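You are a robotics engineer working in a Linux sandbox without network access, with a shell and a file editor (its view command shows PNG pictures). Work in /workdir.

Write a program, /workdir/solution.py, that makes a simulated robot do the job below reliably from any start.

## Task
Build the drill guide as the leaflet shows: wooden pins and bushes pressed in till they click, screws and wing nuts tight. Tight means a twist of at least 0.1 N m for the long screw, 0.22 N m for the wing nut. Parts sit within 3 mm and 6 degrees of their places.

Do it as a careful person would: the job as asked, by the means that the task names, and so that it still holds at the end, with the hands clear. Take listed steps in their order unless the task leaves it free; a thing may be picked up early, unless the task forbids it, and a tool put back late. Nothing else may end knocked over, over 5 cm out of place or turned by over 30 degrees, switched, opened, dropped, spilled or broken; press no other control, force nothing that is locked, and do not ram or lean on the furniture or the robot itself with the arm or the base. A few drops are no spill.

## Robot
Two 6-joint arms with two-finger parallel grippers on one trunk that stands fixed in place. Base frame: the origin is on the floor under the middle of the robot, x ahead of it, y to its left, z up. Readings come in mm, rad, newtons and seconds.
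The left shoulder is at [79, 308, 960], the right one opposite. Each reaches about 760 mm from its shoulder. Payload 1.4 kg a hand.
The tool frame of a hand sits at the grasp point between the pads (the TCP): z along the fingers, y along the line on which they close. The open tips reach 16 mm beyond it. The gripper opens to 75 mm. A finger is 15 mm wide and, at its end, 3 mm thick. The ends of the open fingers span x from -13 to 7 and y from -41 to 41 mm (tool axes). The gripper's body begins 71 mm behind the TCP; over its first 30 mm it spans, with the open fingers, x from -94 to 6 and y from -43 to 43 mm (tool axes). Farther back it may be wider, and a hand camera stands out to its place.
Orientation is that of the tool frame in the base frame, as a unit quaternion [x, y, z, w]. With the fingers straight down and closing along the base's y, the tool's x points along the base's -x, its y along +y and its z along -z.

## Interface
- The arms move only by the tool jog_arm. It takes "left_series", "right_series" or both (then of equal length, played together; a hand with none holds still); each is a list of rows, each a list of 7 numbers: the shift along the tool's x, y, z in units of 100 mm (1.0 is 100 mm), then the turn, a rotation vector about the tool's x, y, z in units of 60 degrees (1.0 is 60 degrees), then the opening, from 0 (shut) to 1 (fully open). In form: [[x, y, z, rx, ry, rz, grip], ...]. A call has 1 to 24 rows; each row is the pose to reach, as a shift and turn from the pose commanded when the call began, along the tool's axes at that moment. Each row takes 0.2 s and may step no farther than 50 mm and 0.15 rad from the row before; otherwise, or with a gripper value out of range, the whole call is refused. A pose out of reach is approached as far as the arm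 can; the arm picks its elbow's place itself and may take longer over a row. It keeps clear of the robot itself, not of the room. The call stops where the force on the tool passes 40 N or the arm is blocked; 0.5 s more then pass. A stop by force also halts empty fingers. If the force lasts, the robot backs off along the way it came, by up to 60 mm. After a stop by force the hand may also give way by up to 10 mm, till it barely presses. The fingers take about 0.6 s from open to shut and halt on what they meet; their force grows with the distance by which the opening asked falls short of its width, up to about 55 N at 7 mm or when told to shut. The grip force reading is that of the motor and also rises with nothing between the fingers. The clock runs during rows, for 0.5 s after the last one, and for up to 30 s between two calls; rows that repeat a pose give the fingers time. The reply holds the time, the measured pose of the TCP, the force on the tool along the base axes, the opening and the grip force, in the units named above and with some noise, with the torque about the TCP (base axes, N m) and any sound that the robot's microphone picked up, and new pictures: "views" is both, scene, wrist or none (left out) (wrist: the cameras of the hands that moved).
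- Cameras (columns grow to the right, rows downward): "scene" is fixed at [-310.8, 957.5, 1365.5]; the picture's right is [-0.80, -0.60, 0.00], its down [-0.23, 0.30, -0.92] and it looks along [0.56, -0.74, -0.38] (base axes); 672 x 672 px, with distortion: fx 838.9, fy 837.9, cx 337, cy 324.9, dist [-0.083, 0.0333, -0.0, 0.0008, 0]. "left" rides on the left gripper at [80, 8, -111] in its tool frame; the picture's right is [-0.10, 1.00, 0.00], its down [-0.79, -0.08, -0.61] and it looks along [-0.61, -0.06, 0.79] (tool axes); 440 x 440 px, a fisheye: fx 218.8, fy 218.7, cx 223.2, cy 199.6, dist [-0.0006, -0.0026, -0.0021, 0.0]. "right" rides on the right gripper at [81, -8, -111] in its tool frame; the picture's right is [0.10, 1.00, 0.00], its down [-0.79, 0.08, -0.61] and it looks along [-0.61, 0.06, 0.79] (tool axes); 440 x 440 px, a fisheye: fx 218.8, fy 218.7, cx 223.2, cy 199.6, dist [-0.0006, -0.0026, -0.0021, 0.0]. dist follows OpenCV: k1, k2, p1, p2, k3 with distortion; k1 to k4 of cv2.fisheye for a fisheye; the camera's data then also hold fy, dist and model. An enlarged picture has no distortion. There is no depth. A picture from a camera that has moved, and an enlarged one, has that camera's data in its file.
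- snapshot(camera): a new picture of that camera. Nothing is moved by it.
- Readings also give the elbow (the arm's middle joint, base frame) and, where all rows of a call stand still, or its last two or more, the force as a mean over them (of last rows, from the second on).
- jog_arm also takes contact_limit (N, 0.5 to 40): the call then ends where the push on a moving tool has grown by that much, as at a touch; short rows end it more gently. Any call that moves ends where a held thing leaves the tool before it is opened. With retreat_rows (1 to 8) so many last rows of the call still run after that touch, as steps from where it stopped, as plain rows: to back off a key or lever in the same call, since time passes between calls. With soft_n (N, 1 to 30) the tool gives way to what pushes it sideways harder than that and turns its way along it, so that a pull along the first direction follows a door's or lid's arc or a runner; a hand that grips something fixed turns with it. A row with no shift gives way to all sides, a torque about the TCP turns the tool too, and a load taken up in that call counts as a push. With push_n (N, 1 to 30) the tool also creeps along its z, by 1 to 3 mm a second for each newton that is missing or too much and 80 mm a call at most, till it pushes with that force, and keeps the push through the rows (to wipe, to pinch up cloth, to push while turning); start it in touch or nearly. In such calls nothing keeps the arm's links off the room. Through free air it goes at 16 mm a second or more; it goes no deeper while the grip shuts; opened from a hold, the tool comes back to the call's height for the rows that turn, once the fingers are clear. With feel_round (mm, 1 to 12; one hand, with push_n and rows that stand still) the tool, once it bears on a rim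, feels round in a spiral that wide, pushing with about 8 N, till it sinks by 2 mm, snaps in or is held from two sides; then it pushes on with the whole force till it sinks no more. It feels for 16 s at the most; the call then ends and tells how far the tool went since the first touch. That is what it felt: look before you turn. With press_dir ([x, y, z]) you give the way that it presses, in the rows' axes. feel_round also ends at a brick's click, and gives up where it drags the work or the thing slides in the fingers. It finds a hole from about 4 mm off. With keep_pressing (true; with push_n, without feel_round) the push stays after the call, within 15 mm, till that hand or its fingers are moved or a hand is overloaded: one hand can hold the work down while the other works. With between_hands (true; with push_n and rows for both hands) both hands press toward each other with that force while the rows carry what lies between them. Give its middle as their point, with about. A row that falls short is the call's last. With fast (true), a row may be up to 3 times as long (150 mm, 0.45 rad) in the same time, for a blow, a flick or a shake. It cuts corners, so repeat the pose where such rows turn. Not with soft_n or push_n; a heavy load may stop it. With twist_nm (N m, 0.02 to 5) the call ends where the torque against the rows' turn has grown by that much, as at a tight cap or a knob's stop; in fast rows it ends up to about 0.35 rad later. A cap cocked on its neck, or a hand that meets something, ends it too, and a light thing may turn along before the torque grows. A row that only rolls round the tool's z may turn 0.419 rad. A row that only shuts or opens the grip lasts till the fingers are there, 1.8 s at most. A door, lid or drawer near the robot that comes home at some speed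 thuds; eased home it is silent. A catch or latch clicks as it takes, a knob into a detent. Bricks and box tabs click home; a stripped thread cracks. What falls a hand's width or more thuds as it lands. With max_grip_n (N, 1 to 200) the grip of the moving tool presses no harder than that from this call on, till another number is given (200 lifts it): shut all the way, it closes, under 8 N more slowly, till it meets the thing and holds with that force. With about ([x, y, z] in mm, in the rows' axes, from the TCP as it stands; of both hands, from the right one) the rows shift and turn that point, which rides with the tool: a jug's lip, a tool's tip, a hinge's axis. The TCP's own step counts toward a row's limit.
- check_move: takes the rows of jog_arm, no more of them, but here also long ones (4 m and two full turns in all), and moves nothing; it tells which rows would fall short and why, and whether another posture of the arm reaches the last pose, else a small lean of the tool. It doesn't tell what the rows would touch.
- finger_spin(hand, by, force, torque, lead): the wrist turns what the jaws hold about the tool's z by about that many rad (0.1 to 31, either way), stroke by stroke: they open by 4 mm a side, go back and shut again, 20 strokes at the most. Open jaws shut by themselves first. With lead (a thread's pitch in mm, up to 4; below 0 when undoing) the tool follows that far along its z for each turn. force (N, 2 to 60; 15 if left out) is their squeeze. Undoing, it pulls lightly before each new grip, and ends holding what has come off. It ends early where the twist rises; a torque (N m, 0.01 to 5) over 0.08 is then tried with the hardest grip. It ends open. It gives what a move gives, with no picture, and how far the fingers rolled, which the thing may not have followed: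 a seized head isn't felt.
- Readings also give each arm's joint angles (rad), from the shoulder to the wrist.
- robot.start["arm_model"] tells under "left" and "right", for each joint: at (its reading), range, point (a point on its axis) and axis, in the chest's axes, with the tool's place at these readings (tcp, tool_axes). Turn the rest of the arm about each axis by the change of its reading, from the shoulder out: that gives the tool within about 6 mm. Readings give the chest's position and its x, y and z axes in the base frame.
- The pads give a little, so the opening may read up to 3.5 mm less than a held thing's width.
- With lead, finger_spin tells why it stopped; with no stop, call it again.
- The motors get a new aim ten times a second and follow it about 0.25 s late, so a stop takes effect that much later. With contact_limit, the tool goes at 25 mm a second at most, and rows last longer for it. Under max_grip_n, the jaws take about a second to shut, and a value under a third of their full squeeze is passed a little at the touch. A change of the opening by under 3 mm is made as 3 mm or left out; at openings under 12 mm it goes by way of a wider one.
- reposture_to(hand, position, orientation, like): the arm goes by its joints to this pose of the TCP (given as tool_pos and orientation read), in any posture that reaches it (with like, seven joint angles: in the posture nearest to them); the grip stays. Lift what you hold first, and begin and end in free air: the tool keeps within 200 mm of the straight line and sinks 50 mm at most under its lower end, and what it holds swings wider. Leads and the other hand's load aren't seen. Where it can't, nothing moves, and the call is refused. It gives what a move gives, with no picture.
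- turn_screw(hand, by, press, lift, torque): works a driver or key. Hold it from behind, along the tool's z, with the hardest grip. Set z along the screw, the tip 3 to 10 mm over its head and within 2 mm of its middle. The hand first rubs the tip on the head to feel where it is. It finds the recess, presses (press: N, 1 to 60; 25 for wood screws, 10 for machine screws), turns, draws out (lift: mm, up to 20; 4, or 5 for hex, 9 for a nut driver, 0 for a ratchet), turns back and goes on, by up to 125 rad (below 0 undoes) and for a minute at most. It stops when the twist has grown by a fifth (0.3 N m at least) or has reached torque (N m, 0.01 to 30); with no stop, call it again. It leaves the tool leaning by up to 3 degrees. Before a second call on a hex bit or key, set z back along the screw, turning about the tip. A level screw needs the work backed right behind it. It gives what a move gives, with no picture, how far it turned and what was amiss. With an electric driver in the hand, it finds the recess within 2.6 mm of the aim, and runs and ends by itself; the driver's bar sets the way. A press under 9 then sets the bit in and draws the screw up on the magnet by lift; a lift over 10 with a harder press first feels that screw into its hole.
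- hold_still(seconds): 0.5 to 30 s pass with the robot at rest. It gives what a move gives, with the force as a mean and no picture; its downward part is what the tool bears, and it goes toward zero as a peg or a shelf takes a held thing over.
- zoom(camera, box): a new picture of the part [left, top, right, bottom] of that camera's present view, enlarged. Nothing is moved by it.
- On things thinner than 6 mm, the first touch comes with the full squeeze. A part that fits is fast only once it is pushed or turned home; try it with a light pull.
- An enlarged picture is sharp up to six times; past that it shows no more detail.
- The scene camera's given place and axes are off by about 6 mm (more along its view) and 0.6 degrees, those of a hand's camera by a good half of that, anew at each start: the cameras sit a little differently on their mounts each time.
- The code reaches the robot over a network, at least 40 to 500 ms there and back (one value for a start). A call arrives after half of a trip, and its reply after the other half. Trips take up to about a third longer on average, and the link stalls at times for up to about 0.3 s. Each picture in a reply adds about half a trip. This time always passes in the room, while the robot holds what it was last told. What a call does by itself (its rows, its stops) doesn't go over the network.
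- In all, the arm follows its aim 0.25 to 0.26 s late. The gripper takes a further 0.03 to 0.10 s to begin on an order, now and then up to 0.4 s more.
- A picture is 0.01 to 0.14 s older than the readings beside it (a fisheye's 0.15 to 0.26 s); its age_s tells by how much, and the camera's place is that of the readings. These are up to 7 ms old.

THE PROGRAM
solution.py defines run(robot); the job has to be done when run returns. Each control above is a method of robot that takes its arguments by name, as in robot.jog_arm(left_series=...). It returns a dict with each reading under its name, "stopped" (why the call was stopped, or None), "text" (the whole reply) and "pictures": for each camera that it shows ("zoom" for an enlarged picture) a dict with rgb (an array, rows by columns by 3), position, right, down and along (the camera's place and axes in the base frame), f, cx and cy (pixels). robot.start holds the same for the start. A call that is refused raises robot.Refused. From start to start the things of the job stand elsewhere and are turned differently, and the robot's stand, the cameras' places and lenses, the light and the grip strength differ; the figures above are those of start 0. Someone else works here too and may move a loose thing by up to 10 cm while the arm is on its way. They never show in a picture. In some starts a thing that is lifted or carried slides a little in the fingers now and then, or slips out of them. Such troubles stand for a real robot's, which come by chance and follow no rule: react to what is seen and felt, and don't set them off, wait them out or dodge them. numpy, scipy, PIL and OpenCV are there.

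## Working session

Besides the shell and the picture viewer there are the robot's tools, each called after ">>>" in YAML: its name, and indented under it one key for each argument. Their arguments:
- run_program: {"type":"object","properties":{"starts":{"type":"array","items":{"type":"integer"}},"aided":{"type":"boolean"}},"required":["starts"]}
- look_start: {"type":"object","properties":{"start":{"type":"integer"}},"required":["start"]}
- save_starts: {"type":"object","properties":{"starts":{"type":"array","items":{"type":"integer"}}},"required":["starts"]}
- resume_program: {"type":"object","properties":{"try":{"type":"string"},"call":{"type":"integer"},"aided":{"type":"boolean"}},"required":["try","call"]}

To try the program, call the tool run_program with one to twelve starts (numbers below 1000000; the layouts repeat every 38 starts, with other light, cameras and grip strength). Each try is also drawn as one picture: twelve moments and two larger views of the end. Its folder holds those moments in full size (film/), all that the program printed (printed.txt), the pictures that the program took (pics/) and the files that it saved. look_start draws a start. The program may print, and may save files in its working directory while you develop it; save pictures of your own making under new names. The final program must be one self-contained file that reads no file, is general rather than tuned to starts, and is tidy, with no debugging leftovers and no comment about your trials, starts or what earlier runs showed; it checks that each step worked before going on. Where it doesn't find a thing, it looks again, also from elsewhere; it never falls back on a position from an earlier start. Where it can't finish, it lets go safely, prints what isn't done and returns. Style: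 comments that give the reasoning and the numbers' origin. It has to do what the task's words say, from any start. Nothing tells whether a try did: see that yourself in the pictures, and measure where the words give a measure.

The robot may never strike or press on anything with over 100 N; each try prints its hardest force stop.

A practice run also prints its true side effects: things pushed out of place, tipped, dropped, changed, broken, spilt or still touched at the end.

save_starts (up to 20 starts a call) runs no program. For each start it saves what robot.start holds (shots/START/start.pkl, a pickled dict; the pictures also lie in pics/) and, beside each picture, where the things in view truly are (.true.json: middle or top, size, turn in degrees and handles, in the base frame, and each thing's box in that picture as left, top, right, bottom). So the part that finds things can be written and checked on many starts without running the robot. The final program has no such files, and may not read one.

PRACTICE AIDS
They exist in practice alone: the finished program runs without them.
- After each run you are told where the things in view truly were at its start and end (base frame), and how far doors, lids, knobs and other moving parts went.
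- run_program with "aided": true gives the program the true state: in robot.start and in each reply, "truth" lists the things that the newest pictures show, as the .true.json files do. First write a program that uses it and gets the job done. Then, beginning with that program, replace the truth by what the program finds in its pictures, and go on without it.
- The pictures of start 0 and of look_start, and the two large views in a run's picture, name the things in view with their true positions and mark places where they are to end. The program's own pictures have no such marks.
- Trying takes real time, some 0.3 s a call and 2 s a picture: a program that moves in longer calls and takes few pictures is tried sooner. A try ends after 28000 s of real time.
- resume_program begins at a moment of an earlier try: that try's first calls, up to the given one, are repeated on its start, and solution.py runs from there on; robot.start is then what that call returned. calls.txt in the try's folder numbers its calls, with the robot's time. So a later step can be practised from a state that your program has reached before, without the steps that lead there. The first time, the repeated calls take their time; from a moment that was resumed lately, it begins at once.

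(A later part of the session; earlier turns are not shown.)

```bash
cd /workdir && cat src/85_board* src/88_search*
```

```text
# ======================================================================================
# Drawing the board into reach
# ======================================================================================

STUDS = np.array([(0, 155, 43), (0, -155, 43)], float)  # where the pads take them: the tips stay over a riding plate
RIDING = [pose((-39, y, 21)) for y in (0, -80, 80)]  # places for the plate on the board, before the pins
FINGER_ROOM = 16.0  # mm beside a slab: for a finger, its play and the error of putting down


def beyond_reach(cell, T):
    """By how much (mm) the worst seat is beyond easy reach with the board at T.

    Up to 515 mm from its foot an arm leans its hand by under 15 degrees; to turn it by half a
    turn there, as a nut needs, it has to be nearer.
    """
    seats = place(T, [seat.local[:3, 3] for seat in SEATS])
    distances = np.min([np.hypot(*(seats - arm.base())[:, :2].T) for arm in cell.arms], 0)
    return (distances - [480 if seat.kind == "wing nut" else 515 for seat in SEATS]).max()


def work_place(cell):
    """Where the board is to stand: no nearer than it has to be, and by a way clear of racks and washers."""
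    room, board = distance_plan(FURNITURE + [lathe((36, z), x=x, y=y) for x, y, z in WASHER_PLACES]), cell.board

    def clear(T):
        return all(read_plan(room, place(blend(board.pose, T, share), board.solid.skin)).min() > 12 for share in (1, 0.75, 0.5))

    poses = [flat_pose(x, y, MAT) for x in range(395, 580, 5) for y in range(-180, -30, 5)]
    return min(filter(clear, poses), default=board.pose,
               key=lambda T: max(beyond_reach(cell, T), 0) + 0.1 * gap(T, board.pose)[0])


def towed(T, stud, point):
    """The board's pose once a stud is drawn to a point: the other end follows like a trailer's axle."""
    for hitch in np.linspace(place(T, stud), point, 12):
        T = flat_pose(0, 0, MAT, heading((hitch - place(T, stud * (1, -1, 1))) * np.sign(stud[1])) - np.pi / 2)
        T = shifted(T, (hitch - place(T, stud)) * (1, 1, 0))
    return T


def free_pull(cell, stud, goal):
    """The shift by which a stud can be drawn towards its place before the board is askew or near something."""
    board, riders = cell.board, cell.on_board()
    room = np.minimum(distance_plan([piece for thing in cell.things if thing not in riders for piece in thing.pieces]),
                      distance_plan(FURNITURE) + FINGER_ROOM - 6)
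    least = min(read_plan(room, place(board.pose, board.solid.skin)).min() - 1, FINGER_ROOM)
    most = max(abs(heading(board.pose[:3, 0])), np.radians(9))
    start, shift = place(board.pose, stud), np.zeros(3)
    for point in np.linspace(start, place(goal, stud), 50):
        T = towed(board.pose, stud, point)
        if abs(heading(T[:3, 0])) > most + 0.001 or read_plan(room, place(T, board.solid.skin)).min() < least:
            break
        shift = (point - start) * (1, 1, 0)
    return shift


def pull(cell, stud, shift):
    """Draws the board along by one of its studs."""
    board, pad = cell.board, 10 * Z
    start = place(board.pose, stud)
    arm, T = reach_for(cell, start, pad, 22, onward=shift)
    cell.travel(arm, shifted(T, 30 * Z), 22)
    if not look_at(cell, arm, board):
        raise Lost(board, "is not where it was seen")
    there = shifted(T, place(board.pose, stud) - start)
    arm.follow(arm.line(there, 5))
    arm.trim(there, 1.5, 3)
    if 4 < arm.grip(0) < 10:
        # The aim is a little high: the board's end had better hang in the fingers than be pressed on the mat.
        end = shifted(T, shift + 2 * Z)
        if not arm.follow(arm.line(end, 6)):
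            arm.trim(end, 2.5, 6, 2)
        note("pulled", shift, (arm.pose() - end)[:3, 3], arm.width(), arm.read("contact_force"))
        arm.follow([shifted(arm.pose(), Z * min(T[2, 3] - arm.pose()[2, 3], 0))])
        cell.move(board, towed(board.pose, stud, place(arm.pose(), pad)))
    let_go(cell, arm, 26)
    if not look_at(cell, arm, board):
        raise Lost(board, "has not followed the hand")


def clear_away(cell, corners):
    """Takes the small parts off a stretch of the mat."""
    room = distance_plan([corners])
    for thing in cell.loose():
        on_mat = np.vstack(thing.pieces)[:, 2].min() < MAT + 5
        if on_mat and read_plan(room, np.vstack(thing.pieces)).min() < FINGER_ROOM + 2:
            move_to(cell, thing, stands_aside(cell, thing, thing.pose))


def front_place(cell, slab, y):
    """The free place for a slab that is nearest the mat's front edge, if that gains 10 mm; else None."""
    others = [piece for other in cell.things if other.kind in SLABS and other is not slab for piece in other.pieces]
    room, half = distance_plan(others + FURNITURE), slab.solid.high[0]
    for x in np.arange(MAT_X[0] - 5 + half, slab.pieces[0][:, 0].max() - half - 10, 2):
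        if read_plan(room, place(flat_pose(x, y, MAT), slab.solid.skin)).min() > FINGER_ROOM:
            return flat_pose(x, y, MAT)
    return None


def make_way(cell, goal):
    """Moves the plate or the fence out of the board's way. False where neither can give more room.

    The plate fits on the board, before the pins and best between the studs; the fence does not.
    """
    slabs = [slab for kind in ("plate", "fence") for slab in cell.all(kind) if slab not in cell.on_board()]
    options = [(slab, cell.board.pose @ local) for slab in slabs if slab.kind == "plate" for local in RIDING]
    options += [(slab, front_place(cell, slab, goal[1, 3])) for slab in slabs]
    for slab, T in options:
        if T is not None and slab_in_reach(cell, T):
            clear_away(cell, place(T, slab.solid.corners))
            if move_to(cell, slab, Places(cell, slab, flips(slab.kind, T))):
                return True
    return False


def slab_in_reach(cell, T):
    """A slab is gripped across, so the hand cannot lean forward to reach it: 510 mm ahead is the limit."""
    return T[0, 3] - np.mean([arm.base()[0] for arm in cell.arms]) < 510


def bring_board(cell):
    """Draws the board to where the hands can work on it, or as far as the fence lying before it needs.

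    While the fence's seat is in reach, fence and plate are left lying: built in, they are out of the way.
    """
    board, goal = cell.board, work_place(cell)
    if beyond_reach(cell, board.pose) < max(beyond_reach(cell, goal), 0) + 20:
        return
    way = np.vstack([place(T, board.solid.corners) for T in (board.pose, goal)])
    cell.lane = [np.vstack([way, place(goal, board.solid.corners) * (0, 1, 1) + X * MAT_X[0]])]
    for _ in range(24):
        if np.linalg.norm(place(board.pose, STUDS) - place(goal, STUDS), axis=1).max() < 14:
            break
        clear_away(cell, np.vstack([place(T, board.solid.corners) for T in (board.pose, goal)]))
        stud, shift = max(((stud, free_pull(cell, stud, goal)) for stud in STUDS), key=lambda pair: np.linalg.norm(pair[1]))
        if np.linalg.norm(shift) > 7:
            pull(cell, stud, shift)
        elif slab_in_reach(cell, board.pose @ pose((65, 0, 0))) or not make_way(cell, goal):
            break


def part_slabs(cell, slab):
    """Makes room for the fingers beside a slab that no hand gets at."""
    board, plate = cell.board, cell.all("plate")[0]

    def touches(other):
        return other is not slab and read_plan(distance_plan(other.pieces), place(slab.pose, slab.solid.skin)).min() < FINGER_ROOM - 3

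    free_up(cell, slab)
    if slab in cell.on_board():
        return
    if touches(board) and slab.middle[0] < board.middle[0]:  # the board is pushed off it, and drawn back as far as leaves room
        clear_away(cell, place(board.pose @ pose(30 * X), board.solid.corners))
        for stud in STUDS:
            pull(cell, stud, 24 * X)
        bring_board(cell)
    elif touches(plate) and not plate.seat:
        move_to(cell, plate, Places(cell, plate, [T for local in RIDING for T in flips("plate", board.pose @ local)]))


# ======================================================================================
# Looking for what is missing
# ======================================================================================

def look_from(cell, point, height, swing=0):
    """Brings a hand over a point, if it can the nearer one and turned aside by `swing` degrees. Returns its arm."""
    arms = sorted(cell.arms, key=lambda arm: np.linalg.norm(point - arm.base()))
    for arm, aside in itertools.product(arms, (0, -45, 45, -90, 90)):
        T = cell.viewpoint(arm, *(point + height * Z), np.degrees(heading(point - arm.base())) + swing + aside, 10)
        if T is not None:
            cell.travel(arm, T, 75)
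            return arm
    raise NoWay(f"no camera gets a view of the place {point.round()}")


def views_round(cell, point):
    """Pictures of all within 12 cm of a point. The camera trails the fingers, so they go beyond it."""
    points = [np.clip(point + (x, y, 0), (400, -490, MAT), (600, 400, MAT)) for x, y in ((-10, 0), (40, 75), (110, 0), (40, -75))]
    return [look_from(cell, point, 110).snapshot() for point in points]


def work_shape(cell):
    """The board with the slabs that are built onto it, as one shape."""
    slabs = [thing for thing in cell.things if thing is cell.board or thing.seat and thing.kind in SLABS]
    return Solid.joined([(thing.solid, inverse(cell.board.pose) @ thing.pose) for thing in slabs])


def seek_work(cell, views):
    """Looks for the board at its known place and up to 10 cm from there."""
    board, solid = cell.board, work_shape(cell)
    held = [(arm.held.solid, arm.pose() @ arm.hold) for arm in cell.arms if arm.held]
    riders = [thing for thing in cell.things if thing.seat and thing.kind not in SLABS]

    def best(guesses):
        fits = [slab_fit(solid, T, views, held + [(thing.solid, T @ inverse(board.pose) @ thing.pose) for thing in riders], 4)
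                for T in search(solid, guesses, views, grid(18, 3), held, keep=4, most=120)]
        return max(fits, key=lambda result: result[1])

    T, support = best([board.pose @ flat_pose(0, 0, 0, yaw) for yaw in np.radians((-3, -1.5, 0, 1.5, 3))])
    if support < 0.6:
        far = best([board.pose @ flat_pose(*point, yaw) for point in grid(90, 30) for yaw in np.radians(np.arange(-12, 13, 3))])
        T, support = far if far[1] > support + 0.1 else (T, support)
    note("seek", (views[0], solid, T), support, (T - board.pose)[:3, 3], np.degrees(heading(T[:3, 0])))
    if support > SURE_SLAB:
        cell.move(board, T)


def slab_guesses(cell, slab, views):
    """Poses of a slab, the best borne out first: by its colour or its holes, and round where it last was."""
    if slab.kind == "plate":
        found = [[find_pattern(view, dark_spots(view), PLATE_HOLES, top + 12, 9) for view in views] for top in (MAT, MAT + 21)]
        rough = [commonest([T for T, *_ in filter(None, level)]) for level in found if any(level)]
    else:
        rough = [T for T in [find_slab(views, slab.kind)] if T is not None]
    settled = [settle_slab(work_shape(cell) if slab is cell.board else slab.solid, T, views) for T in rough + [slab.pose]]
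    if slab is not cell.board:  # one that has fallen may lie on the other slabs, and not level
        fallen = [flat_pose(*(slab.pose[:3, 3] + point)[:2], MAT + height, heading(slab.pose[:3, 0]) + yaw) for point in grid(50, 40)
                  for height in (0, 12, 21, 33, 45) for yaw in np.radians(np.arange(-12, 13, 3))]
        settled += [fit(slab.solid, T, views, freedom(4 * np.eye(3), 0.04 * np.eye(3)), 4)
                    for T in search(slab.solid, fallen, views, grid(27, 3), keep=6, most=120)]
    note("slab guesses", [(place(T, slab.solid.middle).round(), round(tilt_of(T)), round(support, 2)) for T, support in settled])
    return [T for T, _ in sorted(settled, key=lambda result: -result[1])[:3]]


def is_there(cell, thing):
    """Looks at a guessed place from close by. Of many places one may look a little like the part, but not from two sides."""
    enough = 0.4 if thing.kind == "pin" else 0.46  # a pin has little contrast
    sure = look_at(cell, look_from(cell, thing.middle, 100 if thing.kind in SLABS else 45), thing)
    if enough - 0.1 < sure < enough + 0.1:
        sure = (sure + look_at(cell, look_from(cell, thing.middle, 45, 50 if len(cell.searched) % 2 else -50), thing)) / 2
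    return sure > enough


def look_for(cell, thing, views):
    """Moves a thing to where the pictures show one that is not known. Each such place is checked from close by."""
    if thing.kind in SLABS:
        guesses = slab_guesses(cell, thing, views)
    else:
        holders = [pose(point) for point in HOLDERS.get(thing.kind, ()) if np.hypot(*(thing.middle - point)[:2]) < 30]
        guesses = holders + [found.pose for found in find_parts(cell, thing.kind, 4, views, on_slabs=True)]
    last = thing.pose
    for T in guesses:
        cell.move(thing, T)
        cell.searched.append((thing.kind, thing.middle))
        if is_there(cell, thing):
            thing.lost = False
            return True
    cell.move(thing, last)
    return False


def fallen_in(cell, thing):
    """Whether a part that was lost over the seat that is to be filled next is in that seat."""
    for seat in [seat for seat in SEATS if all(other.seat is not seat for other in cell.things)][:1]:
        home, last = cell.board.pose @ seat.local, thing.pose
        if seat.kind == thing.kind and np.hypot(*(thing.middle - home[:3, 3])[:2]) < 20:
            thing.seat, thing.pose = seat, nearest_alike(thing.kind, home, last)
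            thing.lost = False
            if measure(cell, look_from(cell, thing.middle, 45), thing) is not None:
                return True
            thing.seat, thing.pose, thing.lost = None, last, True
    return False


def find_again(cell, thing):
    """Looks round a lost thing's last place, then everywhere. A small part that is not found is struck off."""
    thing.seat, views = None, views_round(cell, thing.middle)
    if read_plan(distance_plan(cell.board.pieces), thing.middle) < 40:  # it may be the board that has moved
        seek_work(cell, views)
    if fallen_in(cell, thing):
        return
    if thing.kind not in SLABS:
        cell.things.remove(thing)
    if not (look_for(cell, thing, views) or look_for(cell, thing, tour(cell))):
        raise Trouble(f"the {thing.kind} is nowhere to be seen")
    if thing.kind not in SLABS:
        cell.things.append(thing)


def next_part(cell, seat):
    """The loose part that is likely to get to a seat most easily. If none is known, one is looked for."""
    things = [thing for thing in cell.all(seat.kind) if not thing.seat]
    if not things:
        things = [Thing(seat.kind, cell.board.pose)]
        if not look_for(cell, things[0], tour(cell)):
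            raise Trouble(f"no {seat.kind} is to be seen")
        cell.things += things
    goal = place(cell.board.pose, seat.local[:3, 3])
    return min(things, key=lambda thing: 200 * thing.failures + 2 * min(tilt_of(thing.pose), 90) + np.linalg.norm(thing.middle - goal))
```

```bash
cd /workdir && cat src/90_job* src/80_staging*
```

```text
# ======================================================================================
# The job
# ======================================================================================

PATIENCE = 8000  # s, some two and a half times what the job takes; after that a step is not begun anew


def take_stock(cell):
    """Calibrates the arms and finds the parts. Pins and washers are first looked for in their holders."""
    cell.things = []
    for arm in cell.arms:
        arm.errors = 0 * arm.errors
        arm.anchor()
    views, fingers = survey(cell)
    cell.things = [Thing(kind, T) for kind, T in calibrate(cell, views, fingers).items()]
    cell.things += [Thing(kind, pose(point)) for kind, points in HOLDERS.items() for point in points]
    # The plainest first: what is known is left out of the search for the rest.
    for kind in ("stop block", "blue bush", "red bush", "index pin", "wing nut", "screw"):
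        cell.things += find_parts(cell, kind, sum(seat.kind == kind for seat in SEATS), views)
    note("stock", -1, [(t.kind, *t.middle.round().tolist(), round(tilt_of(t.pose))) for t in cell.things], cell)


def height_in_seat(cell, thing, arm=None):
    """How high a part stands over its seat. It is looked at from several sides before it counts as lost.

    The arm that has set it in looks first, unless it sees it from straight above, where height does not show.
    """
    at_hand = arm and unit(thing.middle - (arm.pose() @ arm.eye())[:3, 3])[2] > -0.96
    for swing in (None, 0, -40, 40) if at_hand else (0, -40, 40):
        if swing is not None:
            arm = look_from(cell, thing.middle, 45, swing)
        height = measure(cell, arm, thing)
        if height is not None:
            return height
    thing.seat = None
    raise Lost(thing, "is not in its seat")


def put_in(cell, thing, seat):
    """Sets a part loosely into a seat. Returns how high it stands there."""
    arm, target = deliver(cell, thing, seat)
    setting, arm.heard = Setting(cell, arm, seat, target), ""
    if not any(setting.set_in() for _ in range(3)):
        thing.failures += 1
        raise Trouble(f"the {seat.kind} does not go in")
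    let_go(cell, arm, arm.width() + 12)
    thing.seat, thing.clicked, thing.failures = seat, "snap" in arm.heard, 0
    thing.pose = nearest_alike(seat.kind, cell.board.pose @ seat.local, thing.pose)
    return height_in_seat(cell, thing, arm)


def build_in(cell, seat):
    """Fills a seat and makes its part fast. Called again after trouble, it goes on where it was."""
    seated = [thing for thing in cell.things if thing.seat is seat]
    thing = seated[0] if seated else next_part(cell, seat)
    height = height_in_seat(cell, thing) if seated else put_in(cell, thing, seat)

    def astray(height):
        """It hangs on an edge or stands beside its hole: no push would help."""
        return height > 11 or np.hypot(*(thing.middle - seat.mouth(cell))[:2]) > 2.5

    if seat.kind not in SLABS and not thing.clicked and astray(height):
        height = height_in_seat(cell, thing)
        note("astray", height, thing.middle - seat.mouth(cell))
        if astray(height):
            height = put_in(cell, thing, seat)
    if seat.kind == "screw":
        done = height < 11 and tighten_screw(cell, thing)
    elif seat.kind == "wing nut":
        done = tighten_nut(cell, thing)
    elif seat.kind == "pin" or "bush" in seat.kind:
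        height = height if thing.clicked else press(cell, thing, min(32 + 7 * thing.failures, 46))
        # A click may have gone unheard: a part that lies flush after three hard pushes is home.
        done = thing.clicked or thing.failures >= 2 and height < 1
    else:
        done = height < 1.5 or press(cell, thing, min(12 + 8 * thing.failures, 28)) < 2.5
    if not done:
        thing.failures += 1
        raise Trouble(f"the {seat.kind} is not home")
    thing.fast, thing.pose = True, nearest_alike(seat.kind, cell.board.pose @ seat.local, thing.pose)


def free_hands(cell):
    """Puts down what the hands hold, and opens them where they are shut on something fixed."""
    for arm in cell.arms:
        thing = arm.held
        if thing and arm.width() < 1.5:
            thing.pose, thing.lost, arm.held = let_down(cell, thing.kind, arm.pose() @ arm.hold, thing), True, None
        if arm.held:
            arm.rise(32)  # it may be in a hole or over a stud
            set_aside(cell, arm)
        elif arm.opening == 0:
            let_go(cell, arm, arm.width() + 12)


def persist(cell, robot, step, *arguments):
    """Does a step. After trouble the hands are freed, lost things are found, and it is begun anew."""
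    cell.caution, cell.left.barred, cell.right.barred = 1.0, [], []
    for _ in range(12):
        try:
            free_hands(cell)
            for thing in [thing for thing in cell.things if thing.lost]:
                find_again(cell, thing)
            step(cell, *arguments)
            return True
        except (Trouble, robot.Refused, ValueError, IndexError) as trouble:  # the last two: a search had nothing to choose from
            print(f"Trouble: {trouble}")
            note("TROUBLE", trouble)
            if isinstance(trouble, NoWay):
                cell.caution *= 0.6
            if cell.left.latest["time"] > PATIENCE:
                break
    return False


def stand_clear(cell):
    for arm in cell.arms:
        cell.park(arm)


def run(robot):
    cell, undone = Cell(robot), list(SEATS)
    if persist(cell, robot, take_stock):
        for seat in SEATS:
            # The board is drawn near before the first step, and again once fence and plate are on it.
            if seat is SEATS[0] or seat is SEATS[4]:
                persist(cell, robot, bring_board)
                cell.lane = []
            if not persist(cell, robot, build_in, seat):
                break
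            undone.remove(seat)
            note("DONE", SEATS.index(seat), seat.kind, cell)
    for thing in cell.things:
        thing.lost = False
    persist(cell, robot, stand_clear)
    print(f"Not done: {', '.join(seat.kind for seat in undone)}." if undone else "The drill guide is built.")
# ======================================================================================
# Getting a part into a hand that can build it in
# ======================================================================================

# Tilts (degrees) from which a part settles upright when it is let go: at most 60 % of what would tip it.
RIGHTS_ITSELF = {"wing nut": (0, -14, 14, -28, 28), "blue bush": (0, -7, 7), "red bush": (0, -7, 7)}


def free_spots(cell, thing):
    """Places for a small part on the mat or on the board's near strip, and how crowded or risky each is."""
    board = cell.board
    pieces = [place(other.pose, part) for other in cell.things if other is not thing for part in other.solid.parts
              if part is not board.solid.parts[0]] + FURNITURE + cell.lane
    on_mat = block(np.arange(MAT_X[0] + 45, 600, 25), np.arange(MAT_Y[0] + 60, MAT_Y[1] - 30, 25), (MAT,))
    on_board = place(board.pose, block((-38,), np.arange(-100, 101, 25), (21,)))[:0 if board.lost else None]
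    rooms = read_plan(distance_plan(pieces + board.pieces), on_mat), read_plan(distance_plan(pieces), on_board)
    points, room = np.vstack([on_mat, on_board]), np.concatenate(rooms) - thing.solid.radius
    brink = np.maximum(1 - (points[:, 0] - MAT_X[0]) / 100, 0)  # what rolls off the table is gone for good
    return points[room > 8], (2 * np.maximum(1 - room / 40, 0) ** 2 + 4 * brink ** 2)[room > 8]


def upright_stands(cell, thing, seat):
    """Places where a part may stand and wait, each costed by how easily it then gets to its seat."""
    points, crowding = free_spots(cell, thing)
    goal = seat.poses(cell)[:1, :3, 3]
    costs = crowding + np.min([ease(arm, points) + ease(arm, goal, fine_strain) for arm in cell.arms], 0)
    good = np.argsort(costs)[:60]
    poses, totals = [], []
    for tilt, yaw in itertools.product(RIGHTS_ITSELF.get(thing.kind, (0,)), range(0, 360, 30)):
        T = resting(cell, thing.kind, points[0], tilt, yaw, thing)
        poses += [shifted(T, point - points[0]) for point in points[good]]
        totals += list(costs[good] + abs(tilt) / 12)
    return Places(cell, thing, poses, totals, early=1.5 * (thing.kind == "wing nut"))


def lying_stands(cell, thing, places):
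    """Places where a part may lie and wait, each costed by the grasp that then takes it to `places`.

    Its heading matters: a block has to end square to the fence, and a part that is to end
    upright has to be taken with the hand leaning far over.
    """
    points, crowding = free_spots(cell, thing)
    shape = resting(cell, thing.kind, Z * TABLE, {"screw": 86, "stop block": 0}.get(thing.kind, 90), 0, thing)
    moves = np.array([flat_pose(*(point - Z * TABLE), yaw) for point in points for yaw in np.arange(24) * np.pi / 12])
    tools, parts, widths, costs = candidates(Thing(thing.kind, shape), (0,))
    usable = np.nonzero((costs < 0.7) & (lowest_of_hand(tools, widths) > TABLE + 0.3))[0]
    onward = []
    for arm in cell.arms:
        holds = [(i, inverse(tools[i]) @ parts[i]) for i in usable]
        holds.sort(key=lambda pair: costs[pair[0]] + places.bounds(arm, pair[1]).min())
        options = ((arm, i, costs[i] + places.best(arm, hold, widths[i] + 6)[0]) for i, hold in holds[:80])
        onward += itertools.islice((option for option in options if np.isfinite(option[2])), 8)
    if not onward:
        return None
    totals = np.array([np.where(places.obstacles.under_body(moves @ tools[i]), cost + strain(arm, moves @ tools[i]), np.inf)
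                       for arm, i, cost in onward]) + np.repeat(crowding, 24)
    fetching = np.min([ease(arm, points) + ease(arm, thing.middle[None]) for arm in cell.arms], 0)
    good = np.argsort(totals.min(0) + np.repeat(fetching, 24))[:500]

    def later(n):
        k = good[n // 2]
        arm, i, _ = onward[totals[:, k].argmin()]
        return cramp(places.obstacles, arm, moves[k] @ tools[i], widths[i] + 10)

    # Rolled over it lies the same, but can be put there from another hold.
    poses = [moves[k] @ shape @ flat_pose(0, 0, 0, roll) for k in good for roll in (0, np.pi)]
    return Places(cell, thing, poses, np.repeat(totals.min(0)[good], 2), later=later)


def stands_aside(cell, thing, lying, early=2):
    """Places for a part that is only to be out of the way: upright if that can be, else as in the pose `lying`."""
    points, crowding = free_spots(cell, thing)
    costs = crowding + np.min([ease(arm, points) + ease(arm, thing.middle[None]) for arm in cell.arms], 0)
    good, poses, totals = np.argsort(costs)[:25], [], []
    upright = [] if thing.kind in ("pin", "screw") else [(np.eye(4), 0)]
    for (T, cost), spin in itertools.product(upright + [(lying, 3)], SPINS[::2]):
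        T = let_down(cell, thing.kind, pose(points[0], spin[:3, :3] @ T[:3, :3]) @ pose(-thing.solid.middle), thing)
        poses += [shifted(T, point - points[0]) for point in points[good]]
        totals += list(costs[good] + cost)
    return Places(cell, thing, poses, totals, early=early)


def set_aside(cell, arm):
    """Puts the held part down wherever its hold allows, if need be from a few mm up. A slab goes back to where it lay."""
    thing, target = arm.held, None
    thing.pose = arm.pose() @ arm.hold
    for early in (2, 8, 20):
        if target is None and thing.kind not in SLABS:
            target = stands_aside(cell, thing, arm.taken_from, early).best(arm, arm.hold, arm.width() + 6)[1]
    try:
        put_down(cell, arm, arm.taken_from if target is None else target, arm.width() + 10)
    except NoWay:  # then it is left on whatever is below it
        lower(arm, arm.pose(), 140, 2.2 + WEIGHTS.get(thing.kind, 0))
        let_go(cell, arm, arm.width() + 10)
        thing.lost = True


def move_to(cell, thing, places):
    """Takes a part and puts it down in one of the places. False where no hand can do that."""
    for _ in range(6):
        grasp = choose_grasp(cell, thing, places) or choose_grasp(cell, thing, places, SKEWS)
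        if grasp is None:
            return False
        if take(cell, thing, grasp):
            put_down(cell, grasp.arm, places.best(grasp.arm, grasp.hold, grasp.width + 6)[1], grasp.width + 10)
            thing.failures = 0
            if not look_at(cell, grasp.arm, thing):
                raise Lost(thing, "does not lie as it was put down")
            return True
    raise Trouble(f"the {thing.kind} could not be taken")


def free_up(cell, thing):
    """For a part that cannot be got any farther: moves it as it lies, or else a neighbour that hems it in."""
    room = distance_plan(thing.pieces)
    near = sorted((other for other in cell.loose() if read_plan(room, other.middle) < 70), key=lambda other: read_plan(room, other.middle))
    for other in near:
        if move_to(cell, other, stands_aside(cell, other, other.pose)):
            break


def plan(cell, thing, seat, moves, skews=(0,)):
    """The next move of a part: a grasp, its places, and whether they are the seat. None if there is none.

    moves: how often it has been put down already. Each time makes another one less welcome.
    """
    # A washer that has been laid flat is hard to take again.
    options, bother = [], 2.5 + 3 * moves - 2 * thing.failures + 4 * (thing.kind == "washer")

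    def consider(places, extra, last=False):
        grasp = places and choose_grasp(cell, thing, places, skews)
        if grasp:
            options.append((grasp.cost + extra, grasp, places, last))

    def wanting(level):
        return not options or min(option[0] for option in options) > level

    places = seat.places(cell, thing)
    consider(places, 0, last=True)
    if thing.kind not in SLABS + ("screw", "stop block") and wanting(bother):
        places = upright_stands(cell, thing, seat)
        consider(places, bother)
        bother += 2.5
    if thing.kind not in SLABS + ("washer",) and wanting(bother + 5):
        consider(lying_stands(cell, thing, places), bother)
    note("plan", thing.kind, thing.middle, round(tilt_of(thing.pose)), [(round(float(o[0]), 1), o[1].arm.name[0], round(lean_of(o[1].pose)), o[3]) for o in options])
    return min(options, key=lambda option: option[0])[1:] if options else None


def deliver(cell, thing, seat):
    """Brings a part, by as many moves as it takes, into the fingers that will set it in.

    Returns that arm, and the pose in which it can best set the part in.
    """
    moves, misses = 0, 0
    for _ in range(12):
        step = plan(cell, thing, seat, moves) or plan(cell, thing, seat, moves, SKEWS)
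        if step is None:
            (part_slabs if thing.kind in SLABS else free_up)(cell, thing)
            step = plan(cell, thing, seat, moves)
        if step is None:
            thing.failures += 1
            raise NoWay(f"no hand gets the {thing.kind} at {thing.middle.round()} to its seat")
        grasp, places, last = step
        if take(cell, thing, grasp):
            arm = grasp.arm
            target = places.best(arm, arm.hold, grasp.width + 6)[1] if last else None
            if target is None:
                target = places.best(arm, grasp.hold, grasp.width + 6)[1]
            if last:
                return arm, target
            put_down(cell, arm, target, grasp.width + 12)
            moves, misses, thing.failures = moves + 1, 0, 0
        else:  # if it seems to lie now this way and now that, another grasp brings another view
            misses += 1
            thing.failures += misses % 3 == 0
    raise Trouble(f"the {thing.kind} could not be taken")
```

```bash
cd /workdir && cat src/70_handling* && cat dev/notes.sh dev/calls.sh
```

```text
# ======================================================================================
# Taking and putting
# ======================================================================================

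HOVER = 22.0  # mm over a grasp: the fingers do not hide the part yet
TIP = np.array([2.0, 0, 17])  # in the tool's frame: what touches first at a usual lean
SURE = 0.33  # the bare mat bears a part's edges out to 0.25 at the most
SURE_SLAB = 0.48  # the mat's edge and grain can pass for the long sides of a slab
SLABS = ("board", "fence", "plate")


def slab_fit(solid, T, views, cover=(), reach=3.0, pivot=None):
    return fit(solid, T, views, freedom((3 * X, 3 * Y, 0.4 * Z), (0.02 * Z,)), reach, cover, pivot)


def sight_slab(cell, slab, view, least):
    """Updates a slab's pose from a picture. False where that bears out less than `least` of its edges."""
    cover = neighbours(cell, slab, slab.middle)

    def best(lengthwise, yaws, shifts):
        guesses = [slab.pose @ flat_pose(0, y, 0, yaw) for y in lengthwise for yaw in np.radians(yaws)]
        return slab_fit(slab.solid, search(slab.solid, guesses, [view], shifts, cover, most=200)[0], [view], cover)

    T, support = best([0], (-3, -1.5, 0, 1.5, 3), grid(10, 1.5))
    if support < 0.72:  # moved along its length, a slab still shows its long sides, and the plate most of its holes
        far = best(range(-96, 97, 32), range(-8, 9, 2), grid(22, 2))
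        T, support = far if far[1] > support + 0.08 else (T, support)
    note("look", slab.kind, (view, slab.solid, T), support, place(T, slab.solid.middle) - slab.middle, np.degrees(heading(T[:3, 0])))
    if support > least:
        cell.move(slab, T)
    return support > least


def look_at(cell, arm, thing):
    """Updates a part's pose from close by. Returns how sure that is: 0 where it is not there."""
    thing.seems_higher = 0.0
    if thing.kind in SLABS:
        view = arm.snapshot()
        found = sight_slab(cell, thing, view, SURE_SLAB)
        for rider in cell.on_board():  # the plate may creep on the board while that is drawn along
            if rider.kind == "plate" and rider is not thing and not rider.seat:
                sight_slab(cell, rider, view, 0.6)
        return float(found)
    if thing.seat:
        return float(measure(cell, arm, thing) is not None)
    view = arm.close_up(place(thing.pose, thing.solid.corners), 12)
    T, support, higher = recognise(cell, thing.kind, thing.middle, [view], view_grid(view, thing.middle, 9, 0.8, 0.55), thing)
    note("look", thing.kind, (view, thing.solid, shifted(T, higher * Z)), support, place(T, thing.solid.middle) - thing.middle, tilt_of(T), higher)
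    if support < SURE:
        return 0.0
    thing.pose, thing.seems_higher = nearest_alike(thing.kind, T, thing.pose), higher
    return support


def come_down(arm, thing, goal, floor):
    """Lowers the open hand to a grasp. Returns that grasp as it turns out, or None where a finger lands on something.

    Where a pad has to meet the part very low, the part is thin or it has been missed, it feels for the
    floor. If that is lower than was thought, the part is that much farther along the ray it was seen on.
    """
    ray, arm.free = unit(thing.middle - (arm.pose() @ arm.eye())[:3, 3]), arm.bearing()
    arm.follow(arm.line(shifted(goal, 4 * Z), 6))
    arm.trim(shifted(goal, 4 * Z), up=4.5, most=arm.free + 4.5)
    if arm.bearing() > arm.free + 4.5:
        return None
    room = place(goal, finger_points(arm.opening))[:, 2].min() - floor
    low = place(goal, 12 * Z)[2] - abs(goal[2, 1]) * arm.opening - floor < 6.5 or thing.kind == "screw" and room < 4
    feel = low or thing.kind == "washer" or thing.failures and room < 9 and thing.kind not in SLABS
    error = lower(arm, goal, room + 8 if feel else 0, 1.8) - room
    if arm.bearing() - arm.free < 1.8:
        arm.trim(goal, 1.5, 1.8)
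        return goal
    note("floor", error, room)
    if error + room < -7:
        return None
    if error > -6:
        goal = shifted(goal, -error * (Z + trust_in_floor(ray) * ray / ray[2] * (1, 1, 0)))
    level = arm.pose()[2, 3] - goal[2, 3] + 0.7 if low else max(arm.pose()[2, 3] - goal[2, 3], 0)
    if np.hypot(*(goal - arm.pose())[:2, 3]) > 2 or not low:  # leaning fingers also skid forward as they touch
        arm.relax()
        arm.trim(shifted(goal, level * Z), 1.5, 1.5 if low else 1.0, 3 if low else 5, most=arm.free + 4.5)
        if low:
            lower(arm, shifted(goal, level * Z), 3, 1.8, touching=True)
    return goal


def lower(arm, goal, depth, most, touching=False):
    """Goes down past `goal` by up to `depth`, holding its x and y, till something bears `most` N.

    Returns how far below the goal the tool has come. Unless it may be touching already, its
    first readings tell what force is read with nothing borne.
    """
    readings = [arm.bearing()]
    for _ in range(30):
        if not touching:
            arm.free = np.median(readings[:3])
        miss, load = goal[:3, 3] - arm.pose()[:3, 3], readings[-1] - arm.free
        sunk = miss[2] - FLEX * max(load, 0)
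        note("lower", miss, load)
        if sunk > depth - 0.7 or load > most:
            break
        across = np.clip(miss * (0.7, 0.7, 0), -2, 2)
        # In free air a step of the aim goes straight down; in touch it has to be a straight force.
        stopped = (arm.nudge(push=min(1.5 + load / 3, 0.7 + most - load), wait=1) if load > 1.8
                   else arm.nudge(across - Z * min(depth - sunk + 0.5, 3.0 if sunk < 3 else 5.0), wait=1))
        if stopped:
            raise Trouble(f"the {arm.name} hand was stopped on its way down: {stopped}")
        readings.append(arm.bearing())
    return sunk


def take(cell, thing, grasp):
    """Takes a part with a planned grasp. False where the part turns out to lie otherwise."""
    arm, expected = grasp.arm, thing.pose
    cell.travel(arm, shifted(grasp.pose, HOVER * Z), grasp.opening)
    if not look_at(cell, arm, thing):
        raise Lost(thing, "is not where it was seen")
    goal = thing.pose @ inverse(expected) @ grasp.pose
    if gap(goal, grasp.pose)[0] > 8 or gap(goal, grasp.pose)[1] > 0.12 or np.isinf(cramp(cell.obstacles(thing), arm, shifted(goal, 1.5 * Z), arm.opening)):
        return False
    goal = come_down(arm, thing, shifted(goal, thing.seems_higher * Z), floor_at(cell, thing.middle[None], thing)[0] + thing.seems_higher)
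    before = arm.pose()
    # Shut in two steps, the fingers do not flick away a part that they have caught badly.
    width = 0 if goal is None else arm.grip(grasp.width - 6)
    if arm.opening and width > grasp.width - 4:
        width = arm.grip(0)
    note("grip", width, grasp.width, goal is not None and (inverse(goal) @ before)[:3, 3], (inverse(before) @ arm.pose())[:3, 3])
    if not grasp.width - 4 < width < grasp.width + 1.3:  # the pads give by up to 3.5 mm
        thing.failures += 1
        let_go(cell, arm, grasp.opening)
        if thing.failures % 4 == 3 and not thing.seat:
            raise Lost(thing, "is not felt where it is seen")
        return False
    # The pads centre the part; along and across them it is where the hand came to rest.
    arm.held, arm.hold = thing, pose((inverse(blend(before, arm.pose(), 0.5)) @ goal)[:3, 3] * (1, 0, 1)) @ grasp.hold
    arm.span, arm.taken_from = width, goal @ grasp.hold
    arm.rise(26)
    if thing.seat and arm.bearing() - arm.free < -5:
        arm.follow([before])
        let_go(cell, arm, grasp.opening)
        raise Trouble(f"the {thing.kind} does not come out of its seat")
    thing.seat = None
    return True


def let_go(cell, arm, opening):
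    """Opens the fingers and gets clear. If one is under the part, it is first drawn out like a spatula."""
    arm.relax()
    under = abs(arm.pose()[2, 1]) > 0.7
    thing, arm.held = arm.held, None
    if thing and (under or thing.kind == "screw"):  # let go from the full squeeze, these spring out sideways
        for width, force in ((0, 12), (0, 3), (arm.span + 5.5, 200)):
            arm.grip(width, max_grip_n=force)
    if not (thing and under):
        arm.grip(opening)
    if thing:
        thing.pose = arm.pose() @ arm.hold
    if under:
        steps = [shifted(arm.pose(), unit(arm.pose()[:3, 2] * (1, 1, 0)) * -way) for way in range(4, 25, 4)]
        arm.follow([T for T in steps if arm.slack(T) > 0])
    arm.rise(HOVER - 2)


def put_down(cell, arm, target, opening):
    """Sets the held part down on a level top, by touch. One that has slipped may hang lower than is known."""
    thing = arm.held
    doubt = 14 * thing.lost
    cell.travel(arm, shifted(target @ inverse(arm.hold), (10 + doubt) * Z))
    if not thing.lost:
        look_in_hand(arm, arm.snapshot() if thing.kind in SLABS else arm.close_up(place(arm.pose() @ arm.hold, thing.solid.corners), 12))
    goal = target @ inverse(arm.hold)
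    arm.follow(arm.line(shifted(goal, (4 + doubt) * Z), 3))
    lower(arm, goal, 10 + doubt, 2.2 + WEIGHTS.get(thing.kind, 0))
    let_go(cell, arm, opening)
    if thing.kind in RIGHTS_ITSELF and tilt_of(thing.pose) < 35:
        thing.pose = swung(thing.pose, thing.pose[:3, 3], unit(np.cross(thing.pose[:3, 2], Z)) * np.radians(tilt_of(thing.pose)))
    thing.pose = let_down(cell, thing.kind, thing.pose, thing)


def look_in_hand(arm, view, afresh=True):
    """Updates the hold from a picture, and returns how well that bears it out.

    afresh: the part has been carried, so it may have slid down or turned between the pads.
    """
    solid, T = arm.held.solid, view.tool @ arm.hold
    closing, pad = view.tool[:3, 1], place(view.tool, 11 * Z)
    level = unit(np.cross(closing, Z))
    # Seen end on, a part hardly shows its tilt: fit after fit would let that drift if it were left as free.
    shifts, tilt = ((2 * Z, 2.5 * unit(pad - view.eye)), 0.015) if afresh else ((), 0.004)
    free = freedom((*shifts, 0.6 * level, 0.5 * closing), (tilt * closing, tilt * level, 0.02 * Z))
    guesses = [(T, 0)]
    if afresh:
        # Of the slides between the pads that look alike, the likeliest: 3 mm up or down are as likely as 1.4 mm level.
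        upward = unit(np.cross(place(T, solid.middle) - view.eye, closing))
        slide = 3 ** 2 * upward[2] * Z + 1.4 ** 2 * (upward @ level) * level
        slides = np.array([up * slide / np.sqrt(slide @ upward) + side * closing
                           for up in np.arange(-2.4, 2.5, 0.16) for side in (-1, -0.5, 0, 0.5, 1)])
        guesses += [(search(solid, [swung(T, pad, closing * angle)], [view], slides, most=200)[0], 0.02 + 0.6 * abs(angle))
                    for angle in (0, -0.06, 0.06, -0.13, 0.13)]
    elif arm.held.kind == "screw" and abs(T[:3, 2] @ unit(pad - view.eye)) < 0.9:
        # Held by its head, it swings between the pads at a touch of its tip.
        pad = place(T, Z * place(inverse(T), place(view.tool, 14 * Z))[2])
        guesses += [(swung(T, pad, closing * angle), 0.02 + 0.1 * abs(angle)) for angle in np.linspace(-0.3, 0.3, 16)]
    fits = [(*fit(solid, guess, [view], free, 1.2 if afresh else 0.6, pivot=pad), doubt) for guess, doubt in guesses]
    T, support, _ = max(fits, key=lambda result: result[1] - result[2])
    note("in hand", arm.held.kind, (view, solid, T), support, (T - view.tool @ arm.hold)[:3, 3], np.degrees(turn_vector(inverse(arm.hold) @ inverse(view.tool) @ T)))
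    if afresh and support < SURE:
        raise Lost(arm.held, "does not sit in the fingers as it was taken")
    arm.hold = inverse(view.tool) @ T
    return support


#!/bin/bash
# notes.sh RUN FROM TO [exclude-regex]: the notes between two call numbers
grep NOTE /workdir/runs/$1/log.txt | sed 's/  NOTE //; s/np.float64//g; s/  */ /g; s/\[ /[/g; s/ \]/]/g' | awk -v a=$2 -v b=$3 '{n=substr($1,2)+0; if(n>=a&&n<=b)print}' | grep -Ev "^\[[0-9]+\] (${4:-lower|push }|stock)" | cut -c1-${W:-170}
#!/bin/bash
# calls.sh RUN FROM TO
grep -v NOTE /workdir/runs/$1/log.txt | awk -v a=$2 -v b=$3 '$1>=a&&$1<=b' | sed "s/jog_arm //; s/ {} / /; s/ T=\[[^]]*\]//; s/, / /g; s/{}//; s/-0.0/0/g; s/\.0\b//g" | cut -c1-${W:-150}
```

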